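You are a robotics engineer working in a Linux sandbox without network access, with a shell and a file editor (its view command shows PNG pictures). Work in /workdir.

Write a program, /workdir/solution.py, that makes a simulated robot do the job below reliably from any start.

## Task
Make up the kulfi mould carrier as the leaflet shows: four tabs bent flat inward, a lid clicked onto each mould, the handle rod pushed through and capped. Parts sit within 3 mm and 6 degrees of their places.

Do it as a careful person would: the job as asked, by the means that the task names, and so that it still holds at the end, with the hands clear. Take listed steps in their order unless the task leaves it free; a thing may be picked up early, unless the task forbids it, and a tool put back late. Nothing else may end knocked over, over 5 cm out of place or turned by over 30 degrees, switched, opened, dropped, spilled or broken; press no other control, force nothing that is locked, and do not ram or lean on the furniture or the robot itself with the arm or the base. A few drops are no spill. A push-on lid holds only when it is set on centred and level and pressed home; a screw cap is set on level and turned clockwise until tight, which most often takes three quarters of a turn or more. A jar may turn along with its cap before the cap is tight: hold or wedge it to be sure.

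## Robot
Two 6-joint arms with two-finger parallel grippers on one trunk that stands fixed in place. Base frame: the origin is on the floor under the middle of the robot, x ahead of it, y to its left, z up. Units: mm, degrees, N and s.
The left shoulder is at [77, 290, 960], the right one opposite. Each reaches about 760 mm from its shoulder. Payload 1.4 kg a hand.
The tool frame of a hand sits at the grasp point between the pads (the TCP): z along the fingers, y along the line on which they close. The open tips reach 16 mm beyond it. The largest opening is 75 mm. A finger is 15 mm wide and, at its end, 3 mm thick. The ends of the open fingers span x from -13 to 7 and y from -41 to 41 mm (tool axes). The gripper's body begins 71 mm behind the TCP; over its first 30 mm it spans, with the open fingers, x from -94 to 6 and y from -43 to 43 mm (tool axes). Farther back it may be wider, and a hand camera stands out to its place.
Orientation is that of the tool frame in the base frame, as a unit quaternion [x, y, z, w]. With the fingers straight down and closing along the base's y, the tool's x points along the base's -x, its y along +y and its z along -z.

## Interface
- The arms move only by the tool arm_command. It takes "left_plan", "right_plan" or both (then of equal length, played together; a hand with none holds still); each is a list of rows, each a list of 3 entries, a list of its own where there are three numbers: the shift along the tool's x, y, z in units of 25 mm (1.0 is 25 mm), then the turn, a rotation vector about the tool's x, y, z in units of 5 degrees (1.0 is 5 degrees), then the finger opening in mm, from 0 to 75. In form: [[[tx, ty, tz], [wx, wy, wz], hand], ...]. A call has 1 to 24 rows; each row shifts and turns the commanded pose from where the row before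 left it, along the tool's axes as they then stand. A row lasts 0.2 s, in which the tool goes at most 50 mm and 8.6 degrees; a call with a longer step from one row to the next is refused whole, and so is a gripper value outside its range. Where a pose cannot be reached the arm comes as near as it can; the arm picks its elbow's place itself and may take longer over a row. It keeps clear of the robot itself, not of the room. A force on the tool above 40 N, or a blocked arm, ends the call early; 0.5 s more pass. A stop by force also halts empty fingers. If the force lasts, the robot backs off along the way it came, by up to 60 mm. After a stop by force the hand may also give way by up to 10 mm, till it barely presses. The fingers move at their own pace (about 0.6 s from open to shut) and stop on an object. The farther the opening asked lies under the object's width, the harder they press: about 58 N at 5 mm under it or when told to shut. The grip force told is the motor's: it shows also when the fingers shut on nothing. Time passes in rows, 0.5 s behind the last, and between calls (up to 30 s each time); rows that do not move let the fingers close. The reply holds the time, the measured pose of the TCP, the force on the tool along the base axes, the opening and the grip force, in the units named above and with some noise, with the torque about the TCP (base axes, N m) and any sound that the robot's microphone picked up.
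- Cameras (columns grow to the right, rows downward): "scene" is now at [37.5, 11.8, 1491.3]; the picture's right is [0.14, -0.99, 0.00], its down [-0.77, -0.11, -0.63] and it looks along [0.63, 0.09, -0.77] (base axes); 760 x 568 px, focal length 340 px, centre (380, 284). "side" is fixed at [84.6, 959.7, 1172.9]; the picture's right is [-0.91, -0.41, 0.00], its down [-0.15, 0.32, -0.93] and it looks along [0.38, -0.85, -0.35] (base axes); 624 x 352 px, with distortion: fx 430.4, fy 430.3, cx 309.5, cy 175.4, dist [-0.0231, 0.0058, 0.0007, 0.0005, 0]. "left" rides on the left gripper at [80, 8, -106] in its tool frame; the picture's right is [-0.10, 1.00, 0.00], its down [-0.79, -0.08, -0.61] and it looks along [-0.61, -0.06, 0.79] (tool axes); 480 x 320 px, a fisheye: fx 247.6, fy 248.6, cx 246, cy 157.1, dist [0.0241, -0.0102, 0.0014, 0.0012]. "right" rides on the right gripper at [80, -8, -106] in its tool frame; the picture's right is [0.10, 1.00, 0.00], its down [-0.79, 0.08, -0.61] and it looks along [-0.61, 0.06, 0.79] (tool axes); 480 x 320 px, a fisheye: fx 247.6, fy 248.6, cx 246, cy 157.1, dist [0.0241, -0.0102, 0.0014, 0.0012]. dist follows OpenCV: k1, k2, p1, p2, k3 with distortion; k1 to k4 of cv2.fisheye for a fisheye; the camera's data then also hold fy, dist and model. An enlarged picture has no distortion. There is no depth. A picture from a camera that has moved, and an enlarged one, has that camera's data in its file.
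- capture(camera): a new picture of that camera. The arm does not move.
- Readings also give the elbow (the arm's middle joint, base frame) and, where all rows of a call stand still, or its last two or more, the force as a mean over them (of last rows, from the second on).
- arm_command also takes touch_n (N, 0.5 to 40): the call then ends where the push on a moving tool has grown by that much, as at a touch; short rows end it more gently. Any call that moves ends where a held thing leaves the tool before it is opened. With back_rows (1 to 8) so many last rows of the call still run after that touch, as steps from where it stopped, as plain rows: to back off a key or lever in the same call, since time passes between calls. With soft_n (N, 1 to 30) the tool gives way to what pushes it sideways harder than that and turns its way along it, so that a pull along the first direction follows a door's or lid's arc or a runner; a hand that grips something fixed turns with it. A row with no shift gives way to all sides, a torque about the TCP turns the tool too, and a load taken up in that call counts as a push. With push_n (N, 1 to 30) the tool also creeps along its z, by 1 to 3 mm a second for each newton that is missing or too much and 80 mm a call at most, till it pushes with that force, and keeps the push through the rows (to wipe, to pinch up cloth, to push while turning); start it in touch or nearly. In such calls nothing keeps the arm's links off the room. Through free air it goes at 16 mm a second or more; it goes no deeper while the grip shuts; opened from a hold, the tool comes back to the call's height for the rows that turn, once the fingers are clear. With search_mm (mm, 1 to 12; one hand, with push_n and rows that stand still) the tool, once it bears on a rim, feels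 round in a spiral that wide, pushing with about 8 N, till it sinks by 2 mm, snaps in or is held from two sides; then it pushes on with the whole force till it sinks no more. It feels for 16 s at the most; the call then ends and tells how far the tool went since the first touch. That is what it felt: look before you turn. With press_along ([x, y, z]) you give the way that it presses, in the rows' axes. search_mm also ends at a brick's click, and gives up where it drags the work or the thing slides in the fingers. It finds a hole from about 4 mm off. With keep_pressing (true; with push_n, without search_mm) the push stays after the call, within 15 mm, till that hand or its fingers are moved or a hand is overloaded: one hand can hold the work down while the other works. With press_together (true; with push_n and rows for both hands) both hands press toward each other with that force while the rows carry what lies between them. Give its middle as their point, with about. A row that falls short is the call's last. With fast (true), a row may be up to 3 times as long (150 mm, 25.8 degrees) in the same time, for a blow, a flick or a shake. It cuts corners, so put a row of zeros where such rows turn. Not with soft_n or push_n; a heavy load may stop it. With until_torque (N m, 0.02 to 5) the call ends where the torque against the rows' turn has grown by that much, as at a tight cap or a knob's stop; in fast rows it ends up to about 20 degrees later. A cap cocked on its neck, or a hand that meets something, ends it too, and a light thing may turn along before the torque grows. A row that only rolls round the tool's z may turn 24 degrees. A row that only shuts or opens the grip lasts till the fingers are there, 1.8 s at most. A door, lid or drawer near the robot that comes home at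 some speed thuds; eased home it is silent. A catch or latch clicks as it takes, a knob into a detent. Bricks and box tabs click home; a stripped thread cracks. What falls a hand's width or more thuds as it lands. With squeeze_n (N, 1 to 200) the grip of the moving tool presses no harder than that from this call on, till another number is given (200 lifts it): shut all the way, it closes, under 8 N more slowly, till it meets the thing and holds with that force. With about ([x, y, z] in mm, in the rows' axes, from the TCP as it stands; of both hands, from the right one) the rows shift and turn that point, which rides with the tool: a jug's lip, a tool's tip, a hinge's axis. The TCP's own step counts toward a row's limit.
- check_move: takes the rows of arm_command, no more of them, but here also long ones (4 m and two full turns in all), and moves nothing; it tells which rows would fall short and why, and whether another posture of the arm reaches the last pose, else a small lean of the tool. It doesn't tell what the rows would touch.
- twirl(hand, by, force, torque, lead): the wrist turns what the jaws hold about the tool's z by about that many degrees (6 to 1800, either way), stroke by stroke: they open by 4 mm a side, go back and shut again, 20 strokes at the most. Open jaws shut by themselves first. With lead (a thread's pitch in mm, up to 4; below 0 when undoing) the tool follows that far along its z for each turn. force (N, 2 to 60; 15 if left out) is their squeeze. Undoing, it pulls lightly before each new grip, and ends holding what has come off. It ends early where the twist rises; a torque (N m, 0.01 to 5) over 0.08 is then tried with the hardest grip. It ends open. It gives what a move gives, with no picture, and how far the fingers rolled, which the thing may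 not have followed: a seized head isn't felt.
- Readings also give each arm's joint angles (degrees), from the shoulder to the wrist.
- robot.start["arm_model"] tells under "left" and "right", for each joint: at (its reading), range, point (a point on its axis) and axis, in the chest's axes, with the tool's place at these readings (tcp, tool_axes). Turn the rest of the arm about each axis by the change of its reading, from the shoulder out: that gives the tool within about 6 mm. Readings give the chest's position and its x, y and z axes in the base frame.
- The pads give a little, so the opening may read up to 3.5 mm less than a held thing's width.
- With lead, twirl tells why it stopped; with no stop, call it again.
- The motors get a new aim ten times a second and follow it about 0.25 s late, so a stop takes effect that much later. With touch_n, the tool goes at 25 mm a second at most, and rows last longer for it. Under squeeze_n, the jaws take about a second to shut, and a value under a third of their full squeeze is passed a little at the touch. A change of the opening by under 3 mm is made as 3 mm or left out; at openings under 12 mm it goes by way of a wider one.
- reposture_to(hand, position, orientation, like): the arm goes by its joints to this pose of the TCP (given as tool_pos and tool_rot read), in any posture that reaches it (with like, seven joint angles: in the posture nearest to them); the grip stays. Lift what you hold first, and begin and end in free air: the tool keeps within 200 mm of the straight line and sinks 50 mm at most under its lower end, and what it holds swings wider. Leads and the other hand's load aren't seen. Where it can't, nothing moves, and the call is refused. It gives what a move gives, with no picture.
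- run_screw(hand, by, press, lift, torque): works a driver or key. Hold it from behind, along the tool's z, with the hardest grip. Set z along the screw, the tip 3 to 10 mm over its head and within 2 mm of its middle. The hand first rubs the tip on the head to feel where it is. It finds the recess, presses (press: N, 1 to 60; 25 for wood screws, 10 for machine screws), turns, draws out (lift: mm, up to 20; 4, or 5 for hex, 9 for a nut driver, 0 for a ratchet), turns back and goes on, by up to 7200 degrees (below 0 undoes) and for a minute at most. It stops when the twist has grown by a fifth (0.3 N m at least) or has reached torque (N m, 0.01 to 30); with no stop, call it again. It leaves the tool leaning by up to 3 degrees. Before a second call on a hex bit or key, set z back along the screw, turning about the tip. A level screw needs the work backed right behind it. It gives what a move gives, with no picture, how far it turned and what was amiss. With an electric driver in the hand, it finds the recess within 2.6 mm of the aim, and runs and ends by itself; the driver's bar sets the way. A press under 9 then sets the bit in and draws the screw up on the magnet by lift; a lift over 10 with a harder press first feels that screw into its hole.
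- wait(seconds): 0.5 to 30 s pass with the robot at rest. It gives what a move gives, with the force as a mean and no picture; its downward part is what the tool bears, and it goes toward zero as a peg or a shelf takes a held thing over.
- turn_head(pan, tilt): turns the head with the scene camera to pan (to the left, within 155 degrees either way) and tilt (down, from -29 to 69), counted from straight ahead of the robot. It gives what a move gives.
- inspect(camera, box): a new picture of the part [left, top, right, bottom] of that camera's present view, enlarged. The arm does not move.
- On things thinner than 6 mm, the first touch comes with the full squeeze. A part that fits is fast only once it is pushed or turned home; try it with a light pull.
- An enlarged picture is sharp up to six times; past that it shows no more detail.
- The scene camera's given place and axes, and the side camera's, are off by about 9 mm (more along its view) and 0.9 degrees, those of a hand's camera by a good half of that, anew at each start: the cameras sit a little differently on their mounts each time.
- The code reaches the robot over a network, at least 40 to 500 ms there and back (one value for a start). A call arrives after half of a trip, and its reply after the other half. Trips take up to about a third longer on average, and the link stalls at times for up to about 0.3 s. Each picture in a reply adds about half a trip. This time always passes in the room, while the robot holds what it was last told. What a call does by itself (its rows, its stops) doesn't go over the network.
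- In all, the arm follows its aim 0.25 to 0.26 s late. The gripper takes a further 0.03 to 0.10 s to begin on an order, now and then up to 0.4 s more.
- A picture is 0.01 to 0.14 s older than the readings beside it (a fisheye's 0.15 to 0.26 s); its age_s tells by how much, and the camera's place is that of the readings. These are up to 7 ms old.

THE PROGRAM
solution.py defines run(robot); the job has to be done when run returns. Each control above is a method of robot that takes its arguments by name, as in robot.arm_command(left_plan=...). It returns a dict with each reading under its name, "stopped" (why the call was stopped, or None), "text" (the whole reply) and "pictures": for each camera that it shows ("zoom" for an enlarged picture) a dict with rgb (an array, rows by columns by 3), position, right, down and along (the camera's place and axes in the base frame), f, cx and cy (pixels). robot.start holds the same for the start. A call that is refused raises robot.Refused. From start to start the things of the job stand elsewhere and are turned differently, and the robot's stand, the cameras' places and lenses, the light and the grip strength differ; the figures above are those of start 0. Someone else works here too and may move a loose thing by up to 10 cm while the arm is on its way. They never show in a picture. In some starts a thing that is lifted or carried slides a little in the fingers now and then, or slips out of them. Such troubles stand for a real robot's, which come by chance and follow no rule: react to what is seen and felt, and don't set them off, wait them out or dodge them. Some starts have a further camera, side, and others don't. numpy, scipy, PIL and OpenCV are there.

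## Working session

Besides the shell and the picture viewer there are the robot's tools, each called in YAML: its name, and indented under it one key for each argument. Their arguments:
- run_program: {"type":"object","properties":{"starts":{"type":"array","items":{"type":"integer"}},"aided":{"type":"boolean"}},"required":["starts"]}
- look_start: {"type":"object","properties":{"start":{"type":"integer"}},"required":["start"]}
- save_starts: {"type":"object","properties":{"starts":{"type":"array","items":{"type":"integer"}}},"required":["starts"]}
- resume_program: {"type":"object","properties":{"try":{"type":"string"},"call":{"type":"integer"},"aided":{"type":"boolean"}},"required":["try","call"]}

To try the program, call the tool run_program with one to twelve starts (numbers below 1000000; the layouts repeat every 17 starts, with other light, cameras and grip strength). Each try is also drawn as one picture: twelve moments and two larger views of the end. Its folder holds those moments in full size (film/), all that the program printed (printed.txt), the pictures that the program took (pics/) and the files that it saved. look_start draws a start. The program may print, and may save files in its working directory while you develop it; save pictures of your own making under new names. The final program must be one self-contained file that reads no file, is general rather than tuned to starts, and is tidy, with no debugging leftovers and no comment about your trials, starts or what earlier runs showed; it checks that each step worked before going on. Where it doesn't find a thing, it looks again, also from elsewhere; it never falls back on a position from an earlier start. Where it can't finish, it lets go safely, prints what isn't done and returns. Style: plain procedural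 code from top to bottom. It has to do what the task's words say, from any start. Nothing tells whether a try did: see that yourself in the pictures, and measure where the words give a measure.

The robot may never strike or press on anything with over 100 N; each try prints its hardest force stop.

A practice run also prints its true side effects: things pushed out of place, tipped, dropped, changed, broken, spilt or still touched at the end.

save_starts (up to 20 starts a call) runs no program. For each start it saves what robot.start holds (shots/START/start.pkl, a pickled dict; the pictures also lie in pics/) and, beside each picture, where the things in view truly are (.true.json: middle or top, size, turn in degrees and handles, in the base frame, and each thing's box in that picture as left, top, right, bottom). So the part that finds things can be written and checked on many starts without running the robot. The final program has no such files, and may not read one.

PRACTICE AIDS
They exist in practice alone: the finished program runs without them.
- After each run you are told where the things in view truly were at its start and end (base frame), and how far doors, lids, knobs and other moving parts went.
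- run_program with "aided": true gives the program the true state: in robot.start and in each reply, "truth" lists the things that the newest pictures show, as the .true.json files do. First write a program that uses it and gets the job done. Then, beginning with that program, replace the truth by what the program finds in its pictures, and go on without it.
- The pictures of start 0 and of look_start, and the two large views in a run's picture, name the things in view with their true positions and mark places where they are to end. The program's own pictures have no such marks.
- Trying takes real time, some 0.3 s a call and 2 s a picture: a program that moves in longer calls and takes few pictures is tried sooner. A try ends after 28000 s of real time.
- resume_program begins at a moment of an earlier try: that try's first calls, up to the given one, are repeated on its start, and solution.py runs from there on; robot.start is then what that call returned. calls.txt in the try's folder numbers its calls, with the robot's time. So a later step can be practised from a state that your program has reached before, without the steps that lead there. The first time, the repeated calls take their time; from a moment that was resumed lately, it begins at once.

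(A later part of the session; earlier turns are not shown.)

```bash
cd /workdir/dev; cat plan.py
```

```text
# ---------------------------------------------------------------- keeping clear of things

def skin(pieces, spacing):
    """Points over the faces of convex pieces, each with the room it stands for."""
    points = []
    for piece in pieces:
        hull = ConvexHull(piece["corners"])
        dense = [hull.points[hull.vertices]]
        for a, b, c in hull.points[hull.simplices]:
            n = int(2 * max(np.linalg.norm(b - a), np.linalg.norm(c - a), np.linalg.norm(c - b)) / spacing) + 1
            dense.append([a + (b - a) * i / n + (c - a) * j / n for i in range(n + 1) for j in range(n + 1 - i)])
        dense = np.vstack(dense)
        points.append(dense[np.unique(np.round(dense / spacing), axis=0, return_index=True)[1]])
    points = np.vstack(points)
    return np.c_[points, np.full(len(points), max(0.0, 0.4 * spacing - 1.6))]


FINGER_SKIN = np.vstack([skin(finger_solids(0)[2:3], 4), skin(finger_solids(0)[3:], 10)])
BODY_SKIN = skin(HAND_BODY, 16)
SKINS = {kind: skin(SOLIDS[kind], 14 if kind in ("plate", "pan") else 7) for kind in ("lid", "cap", "mould", "rod", "plate", "pan")}


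def hand_skin(width):
    finger = FINGER_SKIN + [0, width / 2, 0, 0]
    return np.vstack([finger, finger * [1, -1, 1, 1], BODY_SKIN])


def placed(T, points):
    return np.c_[apply(T, points[:, :3]), points[:, 3]]


def link_balls(side, q):
    F = link_frames(side, q)
    joints = np.array([F[2][:3, 3], apply(F[2], (-60, 0, 60)), F[3][:3, 3], F[4][:3, 3]])
    links = [[*(a + t * (b - a)), r] for a, b, r in zip(joints, joints[1:], (45, 45, 39)) for t in (0.25, 0.5, 0.75, 1)]
    return np.array(links + [[*apply(F[3], p), 35] for p in ((-35, 0, 74), (-62, 0, 74), (-55, 0, 35))])


def solids_of(things, without=()):
    """The convex pieces of things, as (faces, centre, radius)."""
    return [(p["faces"] @ inv(t["pose"]), apply(t["pose"], p["centre"]), p["radius"])
            for t in things if all(t is not x for x in without) for p in t.get("solids") or SOLIDS[t["kind"]]]


def other_arm(w, arm):
    return w["arms"]["left" if arm["side"] == "right" else "right"]


def obstacles(w, arm, without=()):
    """All that an arm has to keep clear of, the other arm as it now stands included."""
    other = other_arm(w, arm)
    links = [box(*np.add.outer(b[:3], (-b[3], b[3]))) for b in link_balls(other["side"], other["q"])[1::2]]
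    parts = [{"pose": hand_pose(other), "solids": finger_solids(other["width"]) + HAND_BODY}, {"pose": np.eye(4), "solids": links}]
    return solids_of(w["things"] + parts + ([carried_thing(other)] if other["load"] else []), without)


def room_for(field, points, most=30.0):
    """The least distance from points (x, y, z, radius) to the solids, up to most."""
    low, high = (points[:, :3] - points[:, 3:]).min(0), (points[:, :3] + points[:, 3:]).max(0)
    for faces, centre, radius in field:
        if np.linalg.norm(centre - np.clip(centre, low, high)) - radius < most:
            near = points[np.linalg.norm(points[:, :3] - centre, axis=1) - points[:, 3] - radius < most]
            if len(near):
                most = min(most, ((near[:, :3] @ faces[:, :3].T + faces[:, 3]).max(1) - near[:, 3]).min())
    return most


def reach_of(arm, pose):
    return np.linalg.norm(pose[:2, 3] - [60, 300 * SIDES[arm["side"]]])


def joints_to(arm, T, margin=1.0):
    """The motors' angles that put the hand at T, or None where it is out of reach."""
    q = joints_for(arm["side"], inv(arm["fix"] @ base_of(arm, arm["errors"])) @ T)
    if q is None:
        return None
    q = q - arm["errors"][6:12]
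    return q if (q > LOW + margin).all() and (q < HIGH - margin).all() and q[2] > 23 + margin else None


def hand_room(arm, field, T, points, most=30.0):
    q = joints_to(arm, T)
    if q is None:
        return -99.0
    P = np.vstack([placed(T, points), link_balls(arm["side"], q)])
    over_table = P[:, 2] - P[:, 3] - TABLE + np.r_[np.where(points[:, 2] < -25, 0, 8), np.zeros(15)]
    return min(room_for(field, P, most), over_table.min())


def moving_skin(arm):
    points = hand_skin(arm["width"])
    return np.vstack([points, placed(arm["hold"], SKINS[arm["load"]["kind"]])]) if arm["load"] else points


# ---------------------------------------------------------------- moving

STIFFNESS = np.array([80.0, 80, 80, 10, 10, 10])


class Trouble(Exception):
    pass


def note_reading(w, reply):
    for side, arm in w["arms"].items():
        arm["read"], arm["width"] = read_pose(reply, side), reply[side + "_width"]
        arm["force"] = np.array(reply[side + "_force"], float)
        note_joints(arm, joints_for(side, arm["read"]))
    w["heard"] += str(reply.get("heard", ""))


def cut_to_rows(moves):
    """The same moves, pairs of an arm and its poses, with more poses wherever a step is too long for a row."""
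    steps = [list(zip([arm["aim"]] + poses, poses)) for arm, poses in moves]
    counts = np.max([[int(max(np.array(gap(a, b)) / (46, 8))) + 1 for a, b in some] for some in steps], axis=0)
    return [(arm, [blend(a, b, (k + 1) / n) for (a, b), n in zip(some, counts) for k in range(n)]) for (arm, _), some in zip(moves, steps)]


def plans_for(moves):
    plans = {}
    for arm, poses in moves:
        steps = [inv(a) @ b for a, b in zip([arm["aim"]] + poses, poses)]
        plans[arm["side"] + "_plan"] = [[list(D[:3, 3] / 25), list(turn_vector(D[:3, :3]) / 5), float(arm["grip"])] for D in steps]
    return plans


def in_reach(w, moves):
    return "short" not in w["robot"].check_move(**plans_for([(arm, poses[:24]) for arm, poses in cut_to_rows(moves)]))["text"]


def regain_aim(w, arm):
    """Sets the command to where the hand is, after rows that fell short have left it unknown."""
    arm["aim"] = arm["read"]
    note_reading(w, w["robot"].reposture_to(hand=arm["side"], position=list(arm["read"][:3, 3]), like=list(np.insert(arm["q"], 2, 0)),
                                            orientation=list(Rotation.from_matrix(arm["read"][:3, :3]).as_quat())))


def send(w, moves):
    """Takes the commands through moves, a row for each pose. Returns why they stopped, if they did."""
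    moves = cut_to_rows(moves)
    for k in range(0, len(moves[0][1]), 24):
        part = [(arm, poses[k:k + 24]) for arm, poses in moves]
        reply = w["robot"].arm_command(**plans_for(part))
        for arm, poses in part:
            if len(poses) > 2 and not reply["stopped"]:
                note_joints(arm, joints_for(arm["side"], moved(poses[-3], difference(arm["read"], arm["aim"]))))
            arm["aim"] = poses[-1]
        note_reading(w, reply)
        for arm, _ in moves:
            if reply["stopped"]:
                arm["aim"] = arm["read"]
            elif arm["side"] + " hand out of reach" in reply["text"]:
                regain_aim(w, arm)
        if reply["stopped"] or "out of reach" in reply["text"]:
            return reply["stopped"] or "out of reach"
    return None


def still_held(arm):
    load = arm["load"]
    return load is not None and abs(arm["width"] - HANDLING[load["kind"]][0] + 1) < 4.5 and load.get("in sight", True)


def play(w, arm, poses):
    stopped = send(w, [(arm, poses)])
    if arm["load"] and not still_held(arm):
        raise Trouble("the %s has slipped out of the fingers" % arm["load"]["kind"])
    if stopped:
        raise Trouble("the %s arm was stopped: %s" % (arm["side"], stopped))


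def motors_for(arm, T):
    q = joints_to(arm, T, -1.5)
    if q is None:
        raise Trouble("a pose is out of the %s arm's reach" % arm["side"])
    return q + arm["errors"][18:] * np.clip(arm["lag"] + (q - arm["q"] + arm["errors"][18:] * arm["lag"]) / 0.1, -1, 1)


def eased(count):
    t = np.arange(1, count + 1) / count
    return 0.4 * t + 0.6 * t * t * (3 - 2 * t)


def glide(w, arm, T, step=10.0):
    """Moves the hand through free air in a straight line to T."""
    end = moved(arm["aim"], difference(link_frames(arm["side"], motors_for(arm, T))[-1], arm["read"]))
    far, wide = gap(arm["aim"], end)
    count = int(max(far / step, wide / (0.25 * step))) + 1
    play(w, arm, [blend(arm["aim"], end, t) for t in eased(count)] + [end])


def draw_back(w, arm, way):
    """Moves the hand off by way, or by as much of it as the arm can reach."""
    poses = [shifted(hand_pose(arm), part * way) for part in (1, 0.8, 0.6, 0.4)]
    glide(w, arm, next((T for T in poses if joints_to(arm, T, -1.0) is not None), poses[-1]))


def note_hang(arm):
    q = joints_for(arm["side"], arm["aim"])
    arm["hang"] = np.zeros(6) if q is None else q - arm["q"]


def working_point(arm):
    """The point in the hand's frame that has to be in the right place: the fingertips, or the front end of the load."""
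    return apply(arm["hold"], (0, 0, SHAFT if arm["load"]["kind"] == "rod" else 0)) if arm["load"] else np.array([0, 0, 10.0])


def way_to(arm, T):
    return apply(T, working_point(arm)) - apply(hand_pose(arm), working_point(arm))


def arrive(w, arm, T, across=0.7, along=1.5, step=10.0, back=UP):
    """Glides to T and takes up what the soft joints leave. Backs off if something is in the way."""
    before, sag, leeway = arm["aim"], difference(arm["aim"], arm["read"])[:3], 8.0
    for attempt in range(9):
        way, ease = way_to(arm, T), 1 + max(0, attempt - 2) / 5
        askew = gap(T, hand_pose(arm))[1] > ease * max(0.6, across / 2)
        if np.linalg.norm(np.cross(way, back)) < ease * across and abs(way @ back) < ease * along and not askew:
            break
        glide(w, arm, T if not attempt else blend(hand_pose(arm), T, 0.8) if askew else shifted(hand_pose(arm), 0.75 * way), step)
        push = difference(arm["aim"], arm["read"])[:3] - sag
        if np.linalg.norm(push) > 15 and push @ (arm["aim"] - before)[:3, 3] > 0:
            leeway = 3.0
            break
    if np.linalg.norm(way_to(arm, T)) > leeway + along:
        bear(w, arm, [before], 10.0)
        raise Trouble("something is in the way of the %s hand" % arm["side"])
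    note_hang(arm)


def short_of(arm, T, back=UP):
    return -way_to(arm, T) @ back


def enter(w, arm, T, stops, back=UP):
    """Takes the hand toward T in short steps, to each of stops mm short of it. Returns whether it got through."""
    arrive(w, arm, shifted(T, stops[0] * back), 0.7, 2.5, 6.0, back)
    slack = (arm["aim"] - arm["read"])[:3, 3] @ back
    for stop in stops[1:]:
        glide(w, arm, shifted(T, stop * back), 3.0)
        if short_of(arm, T, back) > stop + 4 and slack - (arm["aim"] - arm["read"])[:3, 3] @ back > 9:
            return False
    return short_of(arm, T, back) < stops[-2]


def wound_up(arm, T, force=(0, 0, 0), point=None):
    """The command that holds the hand at T while it pushes with force at point."""
    q = joints_to(arm, T, -1.5)
    if q is None:
        raise Trouble("a pose is out of the %s arm's reach" % arm["side"])
    here = link_frames(arm["side"], q)[-1]
    spot = apply(inv(T), T[:3, 3] if point is None else point)
    slopes = np.array([apply(link_frames(arm["side"], q + 0.01 * e)[-1], spot) - apply(here, spot) for e in np.eye(6)]) / np.radians(0.01)
    return link_frames(arm["side"], q + arm["hang"] + np.degrees(slopes @ np.asarray(force, float) / 1000 / STIFFNESS))[-1]


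def bear(w, arm, aims, step=5.0):
    """Takes the command through aims, wherever the hand itself is held up."""
    poses = [arm["aim"]]
    for end in aims:
        far, wide = gap(poses[-1], end)
        count = int(max(far / step, wide / (0.4 * step))) + 1
        poses += [blend(poses[-1], end, (k + 1) / count) for k in range(count)]
    play(w, arm, poses[1:] + poses[-1:])


def feel_round(w, arm, T, point, back):
    """Bears lightly on the rim that holds the hand up short of T, and feels round in a spiral for the way in."""
    rest, u = shifted(T, (short_of(arm, T, back) - 2) * back), unit(np.cross(back, T[:3, 1]))
    turns = [(1.5 + k / 5, 0.75 * k) for k in range(19)] + [(0, 0)]
    play(w, arm, [wound_up(arm, shifted(rest, r * (np.cos(a) * u + np.sin(a) * np.cross(back, u))), -1.5 * back, point) for r, a in turns])


def bear_in(w, arm, T, point, back, within):
    """Bears the load lightly toward T, feeling for the way if it is held up. Returns whether it came within so many mm."""
    bear(w, arm, [wound_up(arm, T, -2.5 * back, point)])
    log("bear in", way_to(arm, T))
    if short_of(arm, T, back) > within:
        feel_round(w, arm, T, point, back)
        bear(w, arm, [wound_up(arm, T, -2.5 * back, point)])
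        log("felt round", way_to(arm, T))
    return short_of(arm, T, back) <= within


def pulse(w, pushes):
    """Presses and eases off again, for each of pushes: (arm, T, force, point). Returns whether something snapped in."""
    shares = [0.15, 0.28, 0.41, 0.54, 0.66, 0.77, 0.86, 0.94, 1, 1, 1, 1, 1, 0.87, 0.74, 0.61, 0.48, 0.35, 0.22, 0.12, 0.08, 0.08]
    for part in (1, 0.88, 0.76, 0.64, 0.52):
        moves = [(arm, [wound_up(arm, T, part * share * force, point) for share in shares]) for arm, T, force, point in pushes]
        if in_reach(w, moves):
            log("pulse", part)
            send(w, moves)
            break
    return "snap" in w["heard"] or "click" in w["heard"]


def relax(w, arm):
    """Takes the push off, and leaves the hand where it is."""
    bear(w, arm, [wound_up(arm, hand_pose(arm))], 12.0)


def grip(w, arm, width):
    arm["grip"] = width
    send(w, [(arm, [arm["aim"]] * 2)])


def raised(arm, T, top, radius):
    """Joint angles for T lifted to top, and drawn in to within radius of the shoulder or as far as its reach asks."""
    inward = np.r_[np.array([60, 300 * SIDES[arm["side"]]]) - T[:2, 3], 0]
    for pull in np.arange(0, 200, 15) + max(0, np.linalg.norm(inward) - radius):
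        q = joints_to(arm, shifted(T, max(0, top - T[2, 3]) * UP + pull * unit(inward)), 3.0)
        if q is not None:
            return q
    return None


def joint_path(arm, corners):
    path = []
    for a, b in zip(corners, corners[1:]):
        poses = [link_frames(arm["side"], a + t * (b - a))[-1] for t in np.linspace(0, 1, 9)]
        far, wide = np.max([gap(p, q) for p, q in zip(poses, poses[1:])], axis=0) * 8
        path += [a + t * (b - a) for t in eased(int(max(far / 31, wide / 6.2, 1.0)) + 1)]
    return path


def shortest_way(arm, corners, spare):
    """The quickest chain of corners from the first to the second along which spare, of joint angles, stays high enough."""
    poses = [link_frames(arm["side"], q)[-1] for q in corners]
    costs, known = np.array([[3 + max(np.array(gap(a, b)) / (31, 6.2)) for a in poses] for b in poses]), {}

    def leg(a, b):
        if (a, b) not in known:
            known[a, b] = np.inf
            for q in joint_path(arm, [corners[a], (corners[a] + corners[b]) / 2, corners[b]]):
                known[a, b] = min(known[a, b], spare(q)) if known[a, b] > -10 else known[a, b]
        return known[a, b]

    for least in (0, -5, -10):
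        cost = costs * [k < 2 or spare(q) > least for k, q in enumerate(corners)]
        while True:
            before, chain = dijkstra(cost, indices=0, return_predecessors=True)[1], [1]
            while chain[0] > 0:
                chain.insert(0, before[chain[0]])
            if chain[0] < 0:
                break
            blocked = next(((a, b) for a, b in zip(chain, chain[1:]) if leg(a, b) < least), None)
            if blocked is None:
                return [corners[k] for k in chain]
            cost[blocked] = 0
    raise Trouble("there is no free way for the %s arm" % arm["side"])


def travel(w, arm, T, width=None):
    """Takes the hand through free air to T, over or round whatever stands in the way."""
    start = hand_pose(arm)
    arm["fix"], arm["hover"] = np.eye(4), None
    goal, field = joints_to(arm, T, -1.0), obstacles(w, arm)
    if goal is None:
        raise Trouble("a pose is out of the %s arm's reach" % arm["side"])
    if width is not None and width != arm["grip"]:
        grip(w, arm, width)
    points, base = moving_skin(arm), base_of(arm, arm["errors"])

    def room(q):
        P = np.vstack([placed(base @ link_frames(arm["side"], q + arm["errors"][6:12])[-1], points), link_balls(arm["side"], q)])
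        return min(room_for(field, P, 20.0), P[:, 2].min() - TABLE)

    first = joints_for(arm["side"], arm["aim"])
    first = arm["q"] if first is None else first
    ends = [(link_frames(arm["side"], q)[-1], room(q)) for q in (first, goal)]

    def spare(q):
        P = link_frames(arm["side"], q)[-1]
        return room(q) - min([18.0] + [r - 2 + 0.2 * gap(P, E)[0] for E, r in ends])

    lifts = [(900, 800), (935, 800), (970, 800)] + [(z, r) for z in (1010, 1060) for r in (800, 520, 400)]
    corners = [raised(arm, P, top, radius) for P in (start, T) for top, radius in lifts if top > P[2, 3] + 10 or reach_of(arm, P) > radius]
    corners += [np.r_[a[0], *fold, b[4:]] for a in (first, goal) for b in (first, goal) for fold in ((0, 92, 72), (15, 70, 70))]
    path = joint_path(arm, shortest_way(arm, [first, goal] + [q for q in corners if q is not None], spare))
    play(w, arm, [link_frames(arm["side"], q)[-1] for q in path])
    note_hang(arm)
    arm["hover"] = T


def park(w, arm):
    s = SIDES[arm["side"]]
    T = frame(hand_axes(60 * s, 12), (200, 540 * s, 1010))
    if gap(T, hand_pose(arm))[0] > 40:
        travel(w, arm, T)
```

```bash
cd /workdir/dev; cat steps.py main.py
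```

```text
# ---------------------------------------------------------------- looking

COUNTS = {"pan": 1, "plate": 1, "mould": 6, "lid": 6, "rod": 1, "cap": 1}


def all_of(w, kind):
    return [t for t in w["things"] if t["kind"] == kind]


def one(w, kind):
    return next(iter(all_of(w, kind)), None)


def loose(w, *kinds):
    return [t for t in w["things"] if t["kind"] in kinds and "seat" not in t]


def carrier_built(w):
    return bool(all_of(w, "tab"))


def drop(w, thing):
    w["things"] = [t for t in w["things"] if t is not thing]


def pixel_box(view, camera, points, least):
    uv = to_pixels(view, apply(inv(camera), points))
    middle, half = (uv.min(0) + uv.max(0)) / 2, np.maximum((uv.max(0) - uv.min(0)) / 2, least)
    size = np.array(view["rgb"].shape[1::-1]) - 1
    middle = np.clip(middle, np.minimum(half, size / 2), np.maximum(size - half, size / 2))
    return [int(v) for v in np.r_[np.maximum(middle - half, 0), np.minimum(middle + half, size)]]


def cloud(points, radius):
    return (np.array(points)[:, None] + radius * np.vstack([np.eye(3), -np.eye(3)])).reshape(-1, 3)


def head_zoom(w, points):
    return make_view(w["robot"].inspect(camera="scene", box=pixel_box(w["wide"], w["head"], points, 45))["pictures"]["zoom"])


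def head_tiles(w):
    return [head_zoom(w, [(x, y, z) for x, z in ((310, TABLE), (740, TABLE + 90)) for y in span])
            for span in ((-470, -20), (-110, 340), (280, 730))]


def hand_zoom(w, arm, box_):
    return make_view(w["robot"].inspect(camera=arm["side"], box=box_)["pictures"]["zoom"])


def hand_view(w, arm):
    return make_view(w["robot"].capture(camera=arm["side"])["pictures"][arm["side"]])


def look(w, arm, focus=()):
    view = hand_view(w, arm)
    if arm["load"]:
        arm["load"]["in sight"] = fit_load(arm, [view]) > 0.4 or HANDLING[arm["load"]["kind"]][0] > 5
        if not still_held(arm):
            raise Trouble("the %s has slipped out of the fingers" % arm["load"]["kind"])
    place_hand(arm, [view], w["things"], focus)
    return view


def arm_body(arm):
    balls = link_balls(arm["side"], arm["q"])
    cube = np.array([(x, y, z) for x in (-1, 1) for y in (-1, 1) for z in (-1, 1)]) * 36.0
    links = [convex(np.vstack([a[:3] + cube, b[:3] + cube])) for a, b in ((balls[0], balls[3]), (balls[3], balls[7]), (balls[7], balls[11]))]
    return [{"kind": "arm", "pose": np.eye(4), "solids": links, "blur": 4.0},
            dict(hand_body(arm), solids=finger_solids(arm["width"]) + HAND_BODY)]


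def in_the_way(w):
    """The arms and what they carry, which hide things from the head."""
    return [part for arm in w["arms"].values() for part in arm_body(arm) + ([carried_thing(arm)] if arm["load"] else [])]


def head_look(w, focus, far=0):
    """Fits the things of focus, (thing, spreads), to an enlarged picture from the head; they may have slid by far."""
    blockers = w["things"] + in_the_way(w)
    points = np.vstack([apply(t["pose"], SKINS[t["kind"]][:, :3]) for t, _ in focus])
    view = head_zoom(w, cloud(points, 14 + far))
    for thing, _ in focus if far else ():
        slide(view, w["head"], thing, far * np.eye(3)[:2], [b for b in blockers if b is not thing])
    adjust([view], w["head"], STILL, focus, blockers, (6, 4, 3, 2, 1.5, 1, 1))
    return view


def park_both(w):
    for arm in w["arms"].values():
        park(w, arm)


def around(pose, far):
    return [(c - far, c + far) for c in pose[:2, 3]]


def missing(w, kind):
    return COUNTS[kind] - len(all_of(w, kind)) - sum(arm["load"] is not None and arm["load"]["kind"] == kind for arm in w["arms"].values())


def within_carrier(w, thing):
    return carrier_built(w) and (abs(apply(inv(one(w, "plate")["pose"]), thing["pose"][:3, 3])[:2]) < (105, 68)).all()


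def add_found(w, views, camera, area, blockers):
    """Searches pictures for the small parts that are not accounted for. The carrier's empty holes look like moulds."""
    for kind in [k for k in ("mould", "lid", "rod", "cap") if missing(w, k) > 0]:
        if kind == "rod":
            found = [t for t in [find_rod(views, camera, area, w["things"] + blockers)] if t]
        else:
            found = [t for t in find_round(views, camera, kind, area, w["things"] + blockers) if not within_carrier(w, t)]
        new = [t for t in found if all(np.linalg.norm((t["pose"] - k["pose"])[:2, 3]) > 25 for k in all_of(w, kind))]
        w["things"] += new[:missing(w, kind)]


def settle(w):
    """Moulds that the head saw over a hole of the block stand on that hole's floor; a rod out of its cradle lies on the table."""
    for mould, block in [(m, b) for m in loose(w, "mould") for b in all_of(w, "block") if not lying(m)]:
        mouth = seen_at_height(w["head"], middle_of(mould), TABLE + 6 + MOULD_HEIGHT)
        if (abs(apply(inv(block["pose"]), mouth)[:2]) < (85, 55)).all():
            mould["pose"] = upright(*mouth[:2], TABLE + 6)
    for rod, cradle in zip(loose(w, "rod"), all_of(w, "cradle")):
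        ends = apply(rod["pose"], [(0, 0, 0), (0, 0, SHAFT)])
        if abs(apply(inv(cradle["pose"]), ends)[:, 1]).max() > 12:
            head, tip = seen_at_height(w["head"], ends[0], TABLE + 10), seen_at_height(w["head"], ends[1], TABLE + 4)
            rod["pose"] = frame(turn([0, 0, np.degrees(np.arctan2(*(tip - head)[1::-1]))]) @ turn([0, 91.4, 0]), head)


def first_survey(w):
    park_both(w)
    w["robot"].turn_head(pan=10, tilt=55)
    w["wide"] = make_view(w["robot"].capture(camera="scene")["pictures"]["scene"])
    w["head"] = camera_pose(w["wide"])
    views = head_tiles(w)
    areas = {"pan": ((360, 690), (-150, 450)), "block": ((430, 720), (-380, 150)), "plate": ((380, 690), (180, 740))}
    things = [t for t in (find_large(views, w["head"], kind, area, [], True) for kind, area in areas.items()) if t]
    w["head"] = level_camera(views, w["head"], things)
    for kind, area in (("leaflet", ((500, 780), (0, 520))), ("beam", ((360, 660), (-680, -200)))):
        things += [t for t in [find_large([w["wide"]], w["head"], kind, area, things)] if t]
    bottles = candidates([w["wide"]], w["head"], "bottle", [upright(0, 0)], ((330, 700), (500, 950)), 6, 1, 30)
    w["things"] = things + [t for t in bottles if t["support"] > 0.3]
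    add_found(w, views, w["head"], WORK_AREA, [])
    settle(w)
    for kind, under, axis in (("plate", "cover", 0), ("rod", "cradle", 2)):
        w["things"] += [{"kind": under, "pose": upright(*t["pose"][:2, 3], TABLE, heading(t["pose"], axis))} for t in all_of(w, kind)]
    w["front"] = min(t["pose"][0, 3] for t in w["things"] if t["kind"] in ("lid", "cap", "mould", "rod"))


def calibrate(w, arm):
    """Shows the hand's camera the parts from a few postures, to learn the arm's errors."""
    s = SIDES[arm["side"]]
    stops = {"left": [(0, 5, 0, (420, 330, 965)), (-25, 10, 50, (430, 150, 955)), (-20, 30, -50, (450, 220, 965))],
             "right": [(0, 5, 0, (400, -200, 965)), (30, 10, -45, (410, -50, 955)), (35, 30, 45, (440, 0, 965))]}[arm["side"]]
    views, fingers = [], []
    for azimuth, tilt, roll, place in stops:
        travel(w, arm, frame(hand_axes(azimuth, tilt, roll), place), 75)
        views.append((hand_view(w, arm), arm["q"], arm["lag"]))
        fingers += [views[-1][0]] + ([hand_zoom(w, arm, [150, 90, 340, 250])] if len(views) == 1 else [])
    while not fit_mount(arm, fingers) and len(fingers) < 6:
        fingers.append(hand_zoom(w, arm, [150, 90, 340, 250]))
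    for view, q, lag in views:
        arm["q"], arm["lag"] = q, lag
        place_hand(arm, [view], w["things"])
    arm["calibrated"] = True


def new_world(robot):
    return {"robot": robot, "things": [], "heard": "", "blind": 0, "arms": {side: new_arm(side, robot.start) for side in SIDES}}


# ---------------------------------------------------------------- taking and setting down

# For each kind: its width in the fingers, the opening to come with, the opening to let go with, the height to hover at.
HANDLING = {"lid": (45, 60, 52, 45), "mould": (40, 56, 48, 45), "cap": (20, 36, 30, 45), "rod": (20, 34, 30, 50),
            "plate": (1.5, 22, 16, 55), "pan": (1.5, 22, 16, 55)}


WEIGHTS = {"pan": 2.5, "plate": 1.5}
POOR = -15.0


def tip_grasp(azimuth, tilt, point, depth):
    """A hand whose finger ends reach depth below point, which lies between their faces."""
    R, a = hand_axes(azimuth, tilt), np.radians(tilt)
    along = min(16 - (depth - 6 * np.sin(a)) / np.cos(a), 12.0)
    return frame(R, np.array(point) - along * R[:, 2])


def grasps(kind, fine=False):
    """Hand poses in a part's frame, each with a cost, and the turns about its z axis that leave the part the same."""
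    spins = range(0, 360, 4 if fine else 12)
    if kind == "lid":
        return [(tip_grasp(0, t, (0, 0, 8), 6.5), t / 12) for t in (range(24, 53, 2) if fine else (10, 20, 30, 38, 45, 50))], spins
    if kind == "cap":
        return [(tip_grasp(0, t, (0, 0, 11), 7), t / 12) for t in (range(24, 53, 2) if fine else (0, 10, 20, 30, 40, 48))], spins
    if kind == "mould":
        tilts = (*range(34, 71, 3), 80, 90, 105, 120) if fine else (10, 20, 30, 40, 48, 55, 61)
        return [(frame(hand_axes(0, t), (0, 0, 80)) @ frame(None, (0, 0, -4 - t / 15)), t / 12) for t in tilts], spins
    if kind == "rod":
        axes = [(turn([0, 90 + t, 0]) @ turn([0, 0, 180]), t) for t in (0, 12, 24)]
        return [(frame(R, (7, 0, -7 * np.tan(np.radians(t))) - R @ (6, 0, 16)), t / 12) for R, t in axes], range(0, 360, 8)
    point = (EAR, 0, 72) if kind == "plate" else (100, 0, 42)
    return [(frame(hand_axes(a, t), point), abs(t - 15) / 12) for a in (-90, 90) for t in (0, 15, 25, 35, 45)], (0, 180)


def spun(T, angle):
    return T @ frame(turn([0, 0, angle]))


def strain_of(arm, poses):
    """What the arm's posture at poses costs, in mm of room."""
    q = [joints_to(arm, T, 2.0) for T in poses]
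    if any(x is None for x in q):
        return np.inf
    return max(0, 45 - min(x[2] for x in q)) / 8 + abs(q[0][4] - 90) / 25 + abs(q[0][5]) / 40


def merit(arm, field, poses, points, beat=POOR):
    """How well hand poses suit the arm: their room in mm, up to 9, less the strain. POOR if they don't beat beat."""
    strain, room = strain_of(arm, poses), 9.0
    for T in poses:
        if min(room, 4 * room - 9) - strain <= beat:
            break
        room = hand_room(arm, field, T, points, room)
    score = min(room, 4 * room - 9) - strain
    return score if score > beat and room > 0 else POOR


def above(T, heights, back=UP):
    return [shifted(T, h * back) for h in heights]


def best_spin(arm, field, poses, G, spins, width, heights, beat=POOR, back=UP):
    """The best of poses, turned about their z axes, to reach with the grasp G: (merit, pose)."""
    turned = [spun(P, a) for P in poses for a in spins]
    strains = [strain_of(arm, above(P @ G, heights[::len(heights) - 1], back)) for P in turned]
    best, points = (POOR, None), hand_skin(width)
    for k in np.argsort(strains):
        if 9 - strains[k] <= max(best[0], beat):
            break
        score = merit(arm, field, above(turned[k] @ G, heights, back), points, max(best[0], beat))
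        if score > best[0]:
            best = (score, turned[k])
    return best


def plan_carry(w, arm, thing, goals, under=(), back=UP):
    """The best way for an arm to take a thing and bring it to one of goals, from the side of back. Grasps that have failed cost more."""
    _, come, leave, hover = HANDLING[thing["kind"]]
    options, spins = grasps(thing["kind"], thing.get("awkward") or lying(thing))
    arm["fix"] = np.eye(4)
    here, there = solids_of(w["things"], [thing]), solids_of(w["things"], [thing, *under])
    heights = {"mould": (0, 20, 45, 70), "rod": (12, 90, 180, 275)}.get(thing["kind"], (0, 15, hover))
    best = {"merit": POOR}
    for G, cost in options if reach_of(arm, thing["pose"]) < 760 else ():
        cost += 2.5 * sum(side == arm["side"] and gap(G, tried)[1] < 1 for side, tried in thing.get("tried", []))
        if 9 - cost > best["merit"]:
            take, pose = best_spin(arm, here, [thing["pose"]], G, spins, come, (0, 15, hover), best["merit"] + cost)
            put, goal = best_spin(arm, there, goals, G, spins, leave + 2, heights, best["merit"] + cost, back) if goals and take > POOR else (take, None)
            score = min(take, put) + 0.1 * (take + put - 18) - cost
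            if score > best["merit"]:
                best = {"merit": score, "arm": arm, "thing": thing, "pose": pose, "grasp": G, "goal": goal}
    return best


def best_plan(plans):
    return max(plans, key=lambda p: p["merit"], default={"merit": POOR})


def fit_despite_glare(w, arm, view, thing, pose):
    """Fits a round thing again from pose by edges of any colour, since glare can bleach its rim."""
    camera, blockers = hand_camera(arm), [t for t in w["things"] if t is not thing] + [hand_body(arm)]
    plain = dict(thing, pose=pose)
    plain["outline"] = outline(plain, camera[:3, 3]) * (np.arange(9) < 6)
    adjust([view], camera, STILL, [(plain, STANDING)], blockers, (4, 3, 2, 1.5, 1))
    log("glare %.2f" % plain["match"], (plain["pose"] - pose)[:3, 3])
    if plain["match"] > max(thing["match"] + 0.15, 0.6) and gap(plain["pose"], pose)[0] < 6:
        thing["pose"], thing["match"] = plain["pose"], plain["match"]


def hover_over(w, arm, thing, T, width):
    """Brings a hand to T, and finds the thing under it with its camera. After two vain tries the head's view of it has to do."""
    park(w, other_arm(w, arm))
    travel(w, arm, T, width)
    pose = thing["pose"]
    view = look(w, arm, [(thing, spread_of(thing))])
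    if thing["match"] < 0.75 and thing["kind"] in ("lid", "cap"):
        fit_despite_glare(w, arm, view, thing, pose)
    if thing["match"] < 0.5 and thing["seen"] > 8:
        thing["pose"], thing["unseen"] = pose, thing.get("unseen", 0) + 1
        if thing["unseen"] < 3:
            raise Trouble("the %s is not where it was" % thing["kind"])


def take(w, plan):
    """Looks at a thing from above it, grips it and lifts it a little."""
    arm, thing, G = plan["arm"], plan["thing"], plan["grasp"]
    size, come, _, hover = HANDLING[thing["kind"]]
    thing.update(pose=plan["pose"], tried=thing.get("tried", []) + [(arm["side"], G)])
    hover_over(w, arm, thing, shifted(thing["pose"] @ G, hover * UP), come)
    T = thing["pose"] @ G
    arrive(w, arm, shifted(T, 22 * UP), 1.5, 4.0)
    arrive(w, arm, T, 1.0, 1.0, 6.0)
    grip(w, arm, 0)
    if abs(arm["width"] - size + 1) > 3.5:
        grip(w, arm, come)
        raise Trouble("the fingers missed the %s" % thing["kind"])
    hold = inv(hand_pose(arm)) @ thing["pose"]
    hold = swung(hold, (0, 0, 8), np.degrees(np.cross(hold[:3, :3] @ G[:3, 1], (0, 1, 0))))
    hold[1, 3] = inv(G)[1, 3]
    drop(w, thing)
    arm["load"], arm["hold"], thing["home"], thing["in sight"] = thing, hold, thing["pose"], True
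    draw_back(w, arm, thing.pop("lift", hover - 5) * UP)


def hand_for(arm, pose):
    return pose @ inv(arm["hold"])


def let_go(w, arm, pose, back=UP):
    """Opens the fingers on a thing that has come to rest at pose, and draws back clear of it."""
    thing = arm["load"]
    thing.update(pose=pose, doubt=6, awkward=False, unseen=0)
    arm["load"] = None
    w["things"].append(thing)
    relax(w, arm)
    grip(w, arm, HANDLING[thing["kind"]][2])
    arm["hover"] = None
    draw_back(w, arm, HANDLING[thing["kind"]][3] * back)


def set_down(w, arm, goal, anyway=False):
    """Stands the carried thing at goal. With anyway, it is left on whatever holds it up there."""
    travel(w, arm, shifted(hand_for(arm, goal), 40 * UP))
    look(w, arm)
    T = hand_for(arm, goal)
    if not anyway:
        arrive(w, arm, shifted(T, 7 * UP), 2.0, 2.5)
    bear(w, arm, [wound_up(arm, shifted(T, -3 * UP), -WEIGHTS.get(arm["load"]["kind"], 0) * UP)], 4)
    log("set down", difference(hand_pose(arm), T))
    let_go(w, arm, shifted(goal, (hand_pose(arm) - T)[:3, 3] * [1, 1, 0]))


# ---------------------------------------------------------------- when something has gone amiss

def back_out(w, arm):
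    """Takes a hand back the way it came, to where it last stood in free air."""
    if arm["load"] and not still_held(arm):
        arm["load"] = None
    if not arm["load"] and arm["grip"] < 16 and arm["width"] > 0.5:
        grip(w, arm, arm["width"] + 8)
    if arm["hover"] is not None and gap(arm["hover"], hand_pose(arm))[0] > 8:
        glide(w, arm, arm["hover"], 8.0)


def shows(views, camera, thing, blockers):
    """Whether the pictures show a thing at or near its place; it is moved to fit."""
    seen = dict(thing)
    adjust(views, camera, STILL, [(seen, np.minimum(spread_of(thing), 4))], blockers, [5, 4, 3, 2, 1.5, 1.5])
    if seen["match"] > 0.6:
        thing["pose"] = seen["pose"]
    return seen["match"] > 0.6 or seen["seen"] < 10


def all_found(w):
    return all(missing(w, kind) <= 0 for kind in COUNTS)


def search_by_hand(w):
    """Looks for missing parts with the hands' cameras, from above each stretch of the table."""
    for side, y, roll in (("left", 160, 70), ("left", 330, 0), ("left", 470, 0), ("right", -10, -70), ("right", -190, 0)):
        arm = w["arms"][side]
        T = frame(hand_axes(np.degrees(np.arctan2(y - 300 * SIDES[side], 380)), 8, roll), (440, y, 985))
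        if not all_found(w) and hand_room(arm, solids_of(w["things"]), T, hand_skin(75)) > 15:
            park(w, other_arm(w, arm))
            travel(w, arm, T, 75)
            view = look(w, arm)
            add_found(w, [view], hand_camera(arm), (WORK_AREA[0], (y - 220, y + 220)), [hand_body(arm)])
    park_both(w)


def find_pan_and_plate(w, views):
    for kind in ("pan", "plate"):
        known = one(w, kind)
        if not (known and shows(views, w["head"], known, w["things"] + in_the_way(w))):
            drop(w, known)
            w["things"] += [t for t in [find_large(views, w["head"], kind, WORK_AREA, w["things"] + in_the_way(w))] if t]


def survey_again(w):
    """Brings all that is known of the table up to date."""
    park_both(w)
    views, arms = head_tiles(w), in_the_way(w)
    if carrier_built(w):
        review(w)
        for cover in all_of(w, "cover"):
            others = [t for t in w["things"] if t is not cover]
            cover.update(find_large(views, w["head"], "stand", around(cover["pose"], 110), others + arms) or {})
    else:
        find_pan_and_plate(w, views)
    for thing in loose(w, "mould", "lid", "cap", "rod"):
        if not shows(views, w["head"], thing, w["things"] + arms):
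            drop(w, thing)
    add_found(w, views, w["head"], WORK_AREA, arms)
    settle(w)
    search_by_hand(w)
    while missing(w, "mould") > 0 and (mould := find_fallen_mould(views, w["head"], w["things"], arms)):
        w["things"].append(mould)
    log("surveyed", {k: missing(w, k) for k in COUNTS if missing(w, k)}, [(t["match"], t["pose"][:3, 3]) for t in loose(w, "mould") if lying(t)])


def free_hands(w):
    """Backs both hands out of the work, sets down what they hold and takes them clear."""
    note_reading(w, w["robot"].wait(seconds=1))
    for arm in w["arms"].values():
        back_out(w, arm)
    for arm in w["arms"].values():
        if arm["load"]:
            park(w, other_arm(w, arm))
            again, arm["load"]["put back"] = "put back" in arm["load"], True
            set_down(w, arm, arm["load"]["home"], again)
    park_both(w)


# ---------------------------------------------------------------- the job

def get_ready(w):
    if "front" not in w:
        first_survey(w)
        log("first", {k: missing(w, k) for k in COUNTS if missing(w, k)})
    for arm in w["arms"].values():
        if not arm["calibrated"]:
            calibrate(w, arm)
            park(w, arm)
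    for kind in ("pan", "plate"):
        if missing(w, kind):
            raise Trouble("the %s is not to be seen" % kind)


def take_stock(w):
    """Looks over the table once the plate has uncovered its stand."""
    if "stock" not in w:
        survey_again(w)
        w["stock"] = True


def left_to_do(w):
    def count(kind):
        return sum("seat" in t and t.get("fast", kind in ("pan", "mould", "rod")) for t in all_of(w, kind))

    steps = [("plate over the tabs", "pan", 1), ("tabs bent flat", "tab", 4), ("moulds in the holes", "mould", 6),
             ("lids clicked on", "lid", 6), ("rod through the eyes", "rod", 1), ("cap clicked on", "cap", 1)]
    return ["%s (%d of %d)" % (name, count(kind), wanted) for name, kind, wanted in steps if count(kind) < wanted]


def run(robot):
    w, troubles = new_world(robot), []
    while len(troubles) < 24 and all(troubles.count(t) < 6 for t in troubles):
        try:
            if troubles:
                free_hands(w)
            if troubles and "front" in w:
                survey_again(w)
            for step in (get_ready, place_pan, fit_plate, bend_tabs, take_stock, set_moulds, press_lids, push_rod, press_cap):
                step(w)
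            break
        except Exception as trouble:
            log("TROUBLE", trouble, _where(trouble))
            print("Taking stock, because %s." % trouble)
            troubles.append((str(trouble), left_to_do(w)))
    for _ in range(3):
        try:
            free_hands(w)
            break
        except Exception as trouble:
            print("The hands are not clear yet, because %s." % trouble)
    print("Not done: %s." % "; ".join(left_to_do(w)) if left_to_do(w) else "The carrier is made up.")
```

```bash
cd /workdir; ls; ls runs 2>/dev/null | tail -30; ls -d */036* 036* 2>/dev/null | head -20
```

```text
dev
pics
runs
shots
solution.py
start0
033_start57
033_start58
033_start59
033_start61
033_start64
033_start65
034_start60
034_start62
034_start63
034_start66
034_start67
034_start68
035_start69
035_start70
035_start71
035_start73
035_start74
035_start75
036_start100
036_start101
036_start81
036_start85
036_start87
036_start89
036_start91
036_start94
036_start95
036_start96
036_start97
036_start98
runs/036_start100
runs/036_start101
runs/036_start81
runs/036_start85
runs/036_start87
runs/036_start89
runs/036_start91
runs/036_start94
runs/036_start95
runs/036_start96
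runs/036_start97
runs/036_start98
```

View /workdir/start0/pics/000_scene.png

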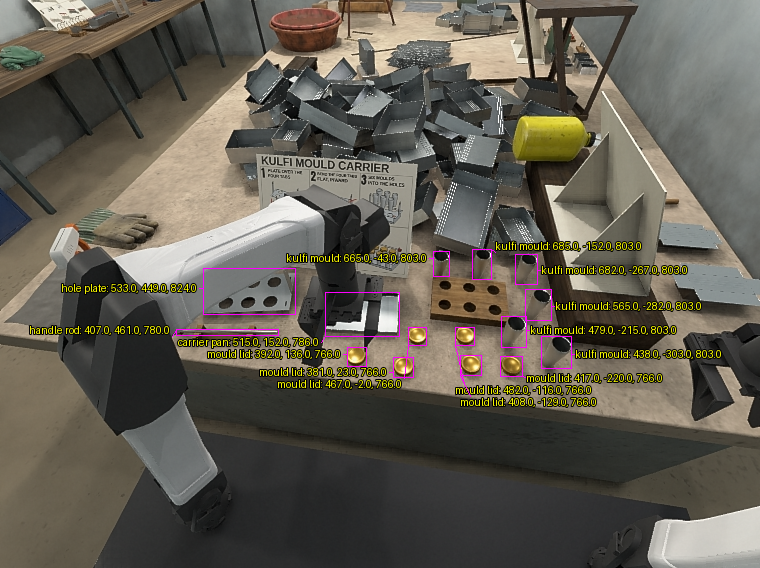

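```bash
cd /workdir/dev; cat dry.py; cat edit.py; cat brief.sh seg.sh; cat exp.py; cat devrun.py
```

```text
from lib import *
import lib,copy
from layouts import layout
W=pickle.load(open('world.pkl','rb'))
def world_for(k):
    if k in W: things=[{'kind':t['kind'],'pose':t['pose']} for t in W[k][1]]
    else:
        things=[]
        if k==0: things=[{'kind':t['kind'],'pose':t['pose']} for t in pickle.load(open(glob.glob('/workdir/runs/006_start0/ck_cal*')[0],'rb'))['things']]
        else: return None
    for kind, under in (("plate", "cover"), ("rod", "cradle")):
        for t in [t for t in things if t["kind"] == kind]:
            along = t["pose"][:3, 0 if kind == "plate" else 2]
            things.append({"kind": under, "pose": upright(*t["pose"][:2, 3], TABLE, np.degrees(np.arctan2(along[1], along[0])))})
    things+=[{'kind':'bottle','pose':t['pose']@frame(None,(-91,1166,0))} for t in things if t['kind']=='beam']
    w=fake_world(things);w["front"] = min(t["pose"][0, 3] for t in things if t["kind"] in ("lid", "cap", "mould", "rod"))
    for arm in w['arms'].values():
        arm['errors'][:]=0;arm['aim']=arm['read']=link_frames(arm['side'],arm['q'])[-1]
    return w
out=[]
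def send(w,moves):
    for arm,poses in moves:
        w['rows']=w.get('rows',0)+len(poses)
        arm['aim']=arm['read']=poses[-1];q=joints_for(arm['side'],poses[-1])
        if q is not None: arm['q']=q
        arm['width']=max(arm['grip'],w.get('size',0)-1 if arm['grip']==0 and w.get('taking') else arm['width'] if arm['load'] else 0)
    w['heard']='snap'
def sight_load(*a): return 0
def wound_up(arm,T,force=None,point=None):
    if joints_to(arm,T,-1.5) is None: raise Trouble('reach')
    return T
def look(w,arm,focus=()):
    for t,_ in focus:
        t['match'],t['seen']=1,100
        w['size']=HANDLING[t['kind']][0]
def head_look(w,focus,*a,**k):
    for arm in w['arms'].values():
        if arm['load']: carried_thing(arm)
    for t,_ in focus: t['match'],t['seen']=1,100
_take=take
def take(w,plan):
    z=(plan['pose']@plan['grasp'])[2,2]
    g=plan['goal'];out.append('%s%s%.0f/%.0f%s'%(plan['arm']['side'][0].upper(),plan['thing']['kind'][:3],np.degrees(np.arccos(-z)),plan['merit'],'>(%d,%d)'%tuple(g[:2,3]) if g is not None and abs(g[2,3]-TABLE)<0.1 else ''))
    w['taking']=True;_take(w,plan);w['taking']=False
def log(*a):
    if a[0] in('twist','poke'): out.append('%s%s%s'%(a[1][0].upper(),a[0][0],a[2])+('l%d' %a[3] if a[0]=='twist' and a[3] else '')+('short' if a[0]=='twist' and a[4]<45 else ''))
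    if a[0] in ('rod','cap'): out.append(' '.join(str(np.round(x,1)) if not isinstance(x,str) else x for x in a))
def feel_for_slots(*a): return True
def seen_bend(*a): return 90
def review(w):
    park_both(w);return []
for n in 'send sight_load wound_up look head_look take log feel_for_slots seen_bend review'.split(): setattr(lib,n,globals()[n])
if __name__=='__main__':
    for k in [int(a) for a in sys.argv[1:]] or [0]+list(W):
        w=world_for(k);out.clear();t0=time.time()
        try:
            for step in (place_pan,fit_plate,bend_tabs,set_moulds,press_lids,push_rod,press_cap):
                step(w);out.append('|')
        except Trouble as e: out.append('TROUBLE '+str(e))
        print(k,'%.0fs'%(time.time()-t0),w['rows'],*out,flush=True)
def sub(f,old,new,n=1):
    s=open(f).read(); assert s.count(old)>=1,(f,old); assert n==0 or s.count(old)==n,(f,old,s.count(old)); open(f,'w').write(s.replace(old,new))
def swap(f,start,end,new):
    s=open(f).read();a=s.index(start);b=s.index(end,a+1) if end else len(s);open(f,'w').write(s[:a]+new+s[b:])
#!/bin/bash
# usage: brief.sh run [extra-regex]
grep -E "TAKE|TROUBLE|TEXT|CHECKPOINT|DONE|surveyed|first|stand|real|caught|Error${2:+|$2}" /workdir/runs/$1/notes.txt | grep -v "heard: snap" | sed 's/CHECKPOINT/CK/; s/  */ /g' | cut -c1-170
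#!/bin/bash
# usage: seg.sh run from to
awk -F'[][]' -v a=$2 -v b=$3 '$2>=a && $2<=b' /workdir/runs/$1/notes.txt | sed 's/  */ /g; s/\[ /[/g; s/ \]/]/g' | cut -c1-${4:-170}


FROM = "*"


import glob as _glob, time as _time, traceback as _tb
np.set_printoptions(precision=2, suppress=True, linewidth=170)
_W = {}
FROM = "*"


def log(*a):
    with open("notes.txt", "a") as f:
        print("[%d]" % _W["w"]["robot"].n, *a, file=f)


def checkpoint(w, name):
    r = w["robot"].wait(seconds=0.5)
    note_reading(w, r)
    key = "%.2f_%.1f_%.1f" % (r["time"], r["left_tool_pos"][0], r["right_tool_pos"][0])
    _pickle.dump({k: v for k, v in w.items() if k != "robot"}, open("ck_%s_%s.pkl" % (name, key), "wb"))
    log("CHECKPOINT", name, key)


def _where(e):
    return [f.name for f in _tb.extract_tb(e.__traceback__)][1:] if isinstance(e, Trouble) else "".join(_tb.format_exception(e))


_new_world = new_world


def new_world(robot):
    robot = Logged(robot)
    r = robot.start
    if r["time"] < 1:
        w = _new_world(robot)
    else:
        files = sorted(_glob.glob("/workdir/runs/%s/ck_*.pkl" % FROM), key=lambda f: abs(float(f.split("_")[-3]) - r["time"]))
        w = _pickle.load(open(files[0], "rb"))
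        _note_reading(w, r)
        for side, arm in w["arms"].items():
            arm.setdefault("calibrated", True)
        for t in all_of(w, "tab"):
            t.setdefault("rounds", 0), t.setdefault("fast", False)
        w["robot"] = robot
    _W["w"] = w
    return w


_place_hand = place_hand


def place_hand(arm, views, things, focus=()):
    before = [f["pose"] for f, _ in focus]
    errors = arm["errors"].copy()
    out = _place_hand(arm, views, things, focus)
    d = difference(hand_pose(arm), modelled_hand(arm, errors))
    log("look", arm["side"][0], "%.2f/%d" % out, d, *["| %s %.2f/%d %s" % (f["kind"], f["match"], f["seen"], difference(f["pose"], b)) for (f, _), b in zip(focus, before)])
    with open("looks.pkl", "ab") as f:
        _pickle.dump((_W["w"]["robot"].n, dict(arm), [dict(t) for t in things], [dict(t) for t, _ in focus]), f)
    return out


def snap(w, points, arm=None):
    return head_zoom(w, points)


_fit_load = fit_load


def fit_load(arm, views):
    before = arm["hold"]
    out = _fit_load(arm, views)
    log("load", arm["load"]["kind"], "%.2f" % out, difference(inv(before) @ arm["hold"], np.eye(4)))
    return out


_head_look = head_look


def head_look(w, focus, *a, **k):
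    for arm in w["arms"].values():
        if arm["load"]:
            carried_thing(arm)
    before = [f["pose"] for f, _ in focus]
    out = _head_look(w, focus, *a, **k)
    log("head", *["| %s %.2f/%d %s" % (f["kind"], f["match"], f["seen"], difference(f["pose"], b)) for (f, _), b in zip(focus, before)])
    with open("heads.pkl", "ab") as f:
        _pickle.dump((_W["w"]["robot"].n, w["head"], [dict(t) for t in w["things"]], [dict(t) for t, _ in focus]), f)
    return out


_note_reading = note_reading


def note_reading(w, reply):
    _note_reading(w, reply)
    for row in reply["text"].split("\n"):
        k = row.split(":")[0]
        if not (k.startswith(("left_", "right_", "chest", "head pan", "time", "stops so far")) or "allow a turn" in k):
            log("TEXT", row[:200])


_take = take


def take(w, plan):
    G = plan["pose"] @ plan["grasp"]
    log("TAKE", plan["arm"]["side"], plan["thing"]["kind"], plan["pose"][:3, 3].round(), "tilt %.0f merit %.1f" % (np.degrees(np.arccos(-G[2, 2])), plan["merit"]),
        "" if plan["goal"] is None else plan["goal"][:3, 3].round())
    _take(w, plan)


def _stepper(step):
    def wrapped(w):
        n = w["robot"].n
        step(w)
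        if w["robot"].n > n:
            checkpoint(w, step.__name__.replace("_", ""))
    return wrapped


get_ready, place_pan, fit_plate, survey_again, set_moulds, press_lids, push_rod = map(_stepper, (get_ready, place_pan, fit_plate, survey_again, set_moulds, press_lids, push_rod))
_run = run


def run(robot):
    t0 = _time.time()
    _run(robot)
    log("real", _time.time() - t0, left_to_do(_W["w"]))


import copy as _copy
_sight_load = sight_load


def sight_load(w, arm, watcher, target, far, before=None):
    carried_thing(arm)
    state = _copy.deepcopy({k: v for k, v in w.items() if k not in ("robot", "wide")})
    out = _sight_load(w, arm, watcher, target, far, before)
    with open("sights.pkl", "ab") as f:
        _pickle.dump((w["robot"].n, state, arm["side"], watcher["side"], target, far, before and before["box"], arm["hold"]), f)
    return out
```

```bash
cd /workdir/dev; grep -n "twist\|poke\|pressed\|tab seen" ../runs/036_start91/notes.txt | grep -v "lid pressed\|cap pressed" | cut -c1-170
```

```text
34:[96] twist left 6.0 0 50 [ 0.    0.57 -0.82]
36:[102] twisted [-0.04  1.98  1.12  0.24 -0.23  0.2 ] [-0.6  2.7  4.1]
37:[105] poke left 7.1 [-0. -0. -1.] [ 0.  1. -0.]
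40:[114] pressed [-0.59 -2.31 -0.72 -0.84  0.26 -0.04] [-0.6 -0.1  0.6] False
41:[115] twist left 8.8 0 50 [ 0.    0.09 -1.  ]
43:[124] twisted [-0.69  2.94  1.69 -0.07  0.67 -0.07] [-2.3  2.1  1.4]
44:[127] poke left 8.8 [ 0. -0. -1.] [-0.97  0.26 -0.  ]
47:[136] pressed [ 0.32 -2.65 -0.65 -0.59 -0.41  0.16] [1.8 0.  2.4] False
48:[137] twist left 6.7 0 50 [ 0.   -0.64 -0.77]
50:[147] twisted [-2.2  -2.29  1.69 -0.02 -0.58 -0.57] [0.6 1.3 7.9]
51:[150] poke right 7.1 [-0.  0. -1.] [ 0.71 -0.71 -0.  ]
54:[161] pressed [-0.51  1.24 -0.19  0.58  0.04 -0.15] [-0.3 -0.8 -0.2] False
55:[162] twist left 8.2 0 50 [ 0. -0. -1.]
57:[174] twisted [-0.7   0.01  0.97  0.9  -0.04 -0.03] [ 0.1 -0.4  2.2]
58:[177] poke left 8.4 [ 0. -0. -1.] [-0.97  0.26 -0.  ]
61:[186] pressed [ 0.27 -6.08 -2.89 -1.33  0.35  0.01] [-2.8  1.1  0.2] False
63:[190] tab seen [ 0.04 -0.01  0.    0.01  0.07  0.13  0.38]
64:[190] tab seen [ 0.03  0.    0.   -0.    0.04  0.1   0.35]
65:[190] tab seen [-0.    0.    0.    0.01  0.03  0.05  0.2 ]
66:[190] tab seen [0.05 0.3  0.6  0.58 0.33 0.23 0.16]
67:[190] poke left 8.2 [ 0.  0. -1.] [-1.  0. -0.]
70:[197] pressed [ 1.21 -8.36 -2.18 -2.29 -0.08 -0.14] [ 1.2 -1.8  1.1] False
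72:[200] tab seen [0.06 0.31 0.63 0.59 0.33 0.23 0.15]
73:[200] poke left 8.3 [ 0.  0. -1.] [-1.  0. -0.]
76:[207] pressed [-0.3  -7.08 -0.9  -1.1  -0.07  0.46] [-3.3 -0.9  0.9] False
78:[210] tab seen [0.05 0.28 0.61 0.61 0.33 0.24 0.17]
79:[210] poke left 8.3 [ 0.  0. -1.] [-1.  0. -0.]
82:[218] pressed [ 1.63 -8.68 -1.49 -1.72 -0.28  0.49] [-0.2 -0.5  1.1] False
84:[221] tab seen [0.07 0.32 0.65 0.6  0.33 0.23 0.15]
```

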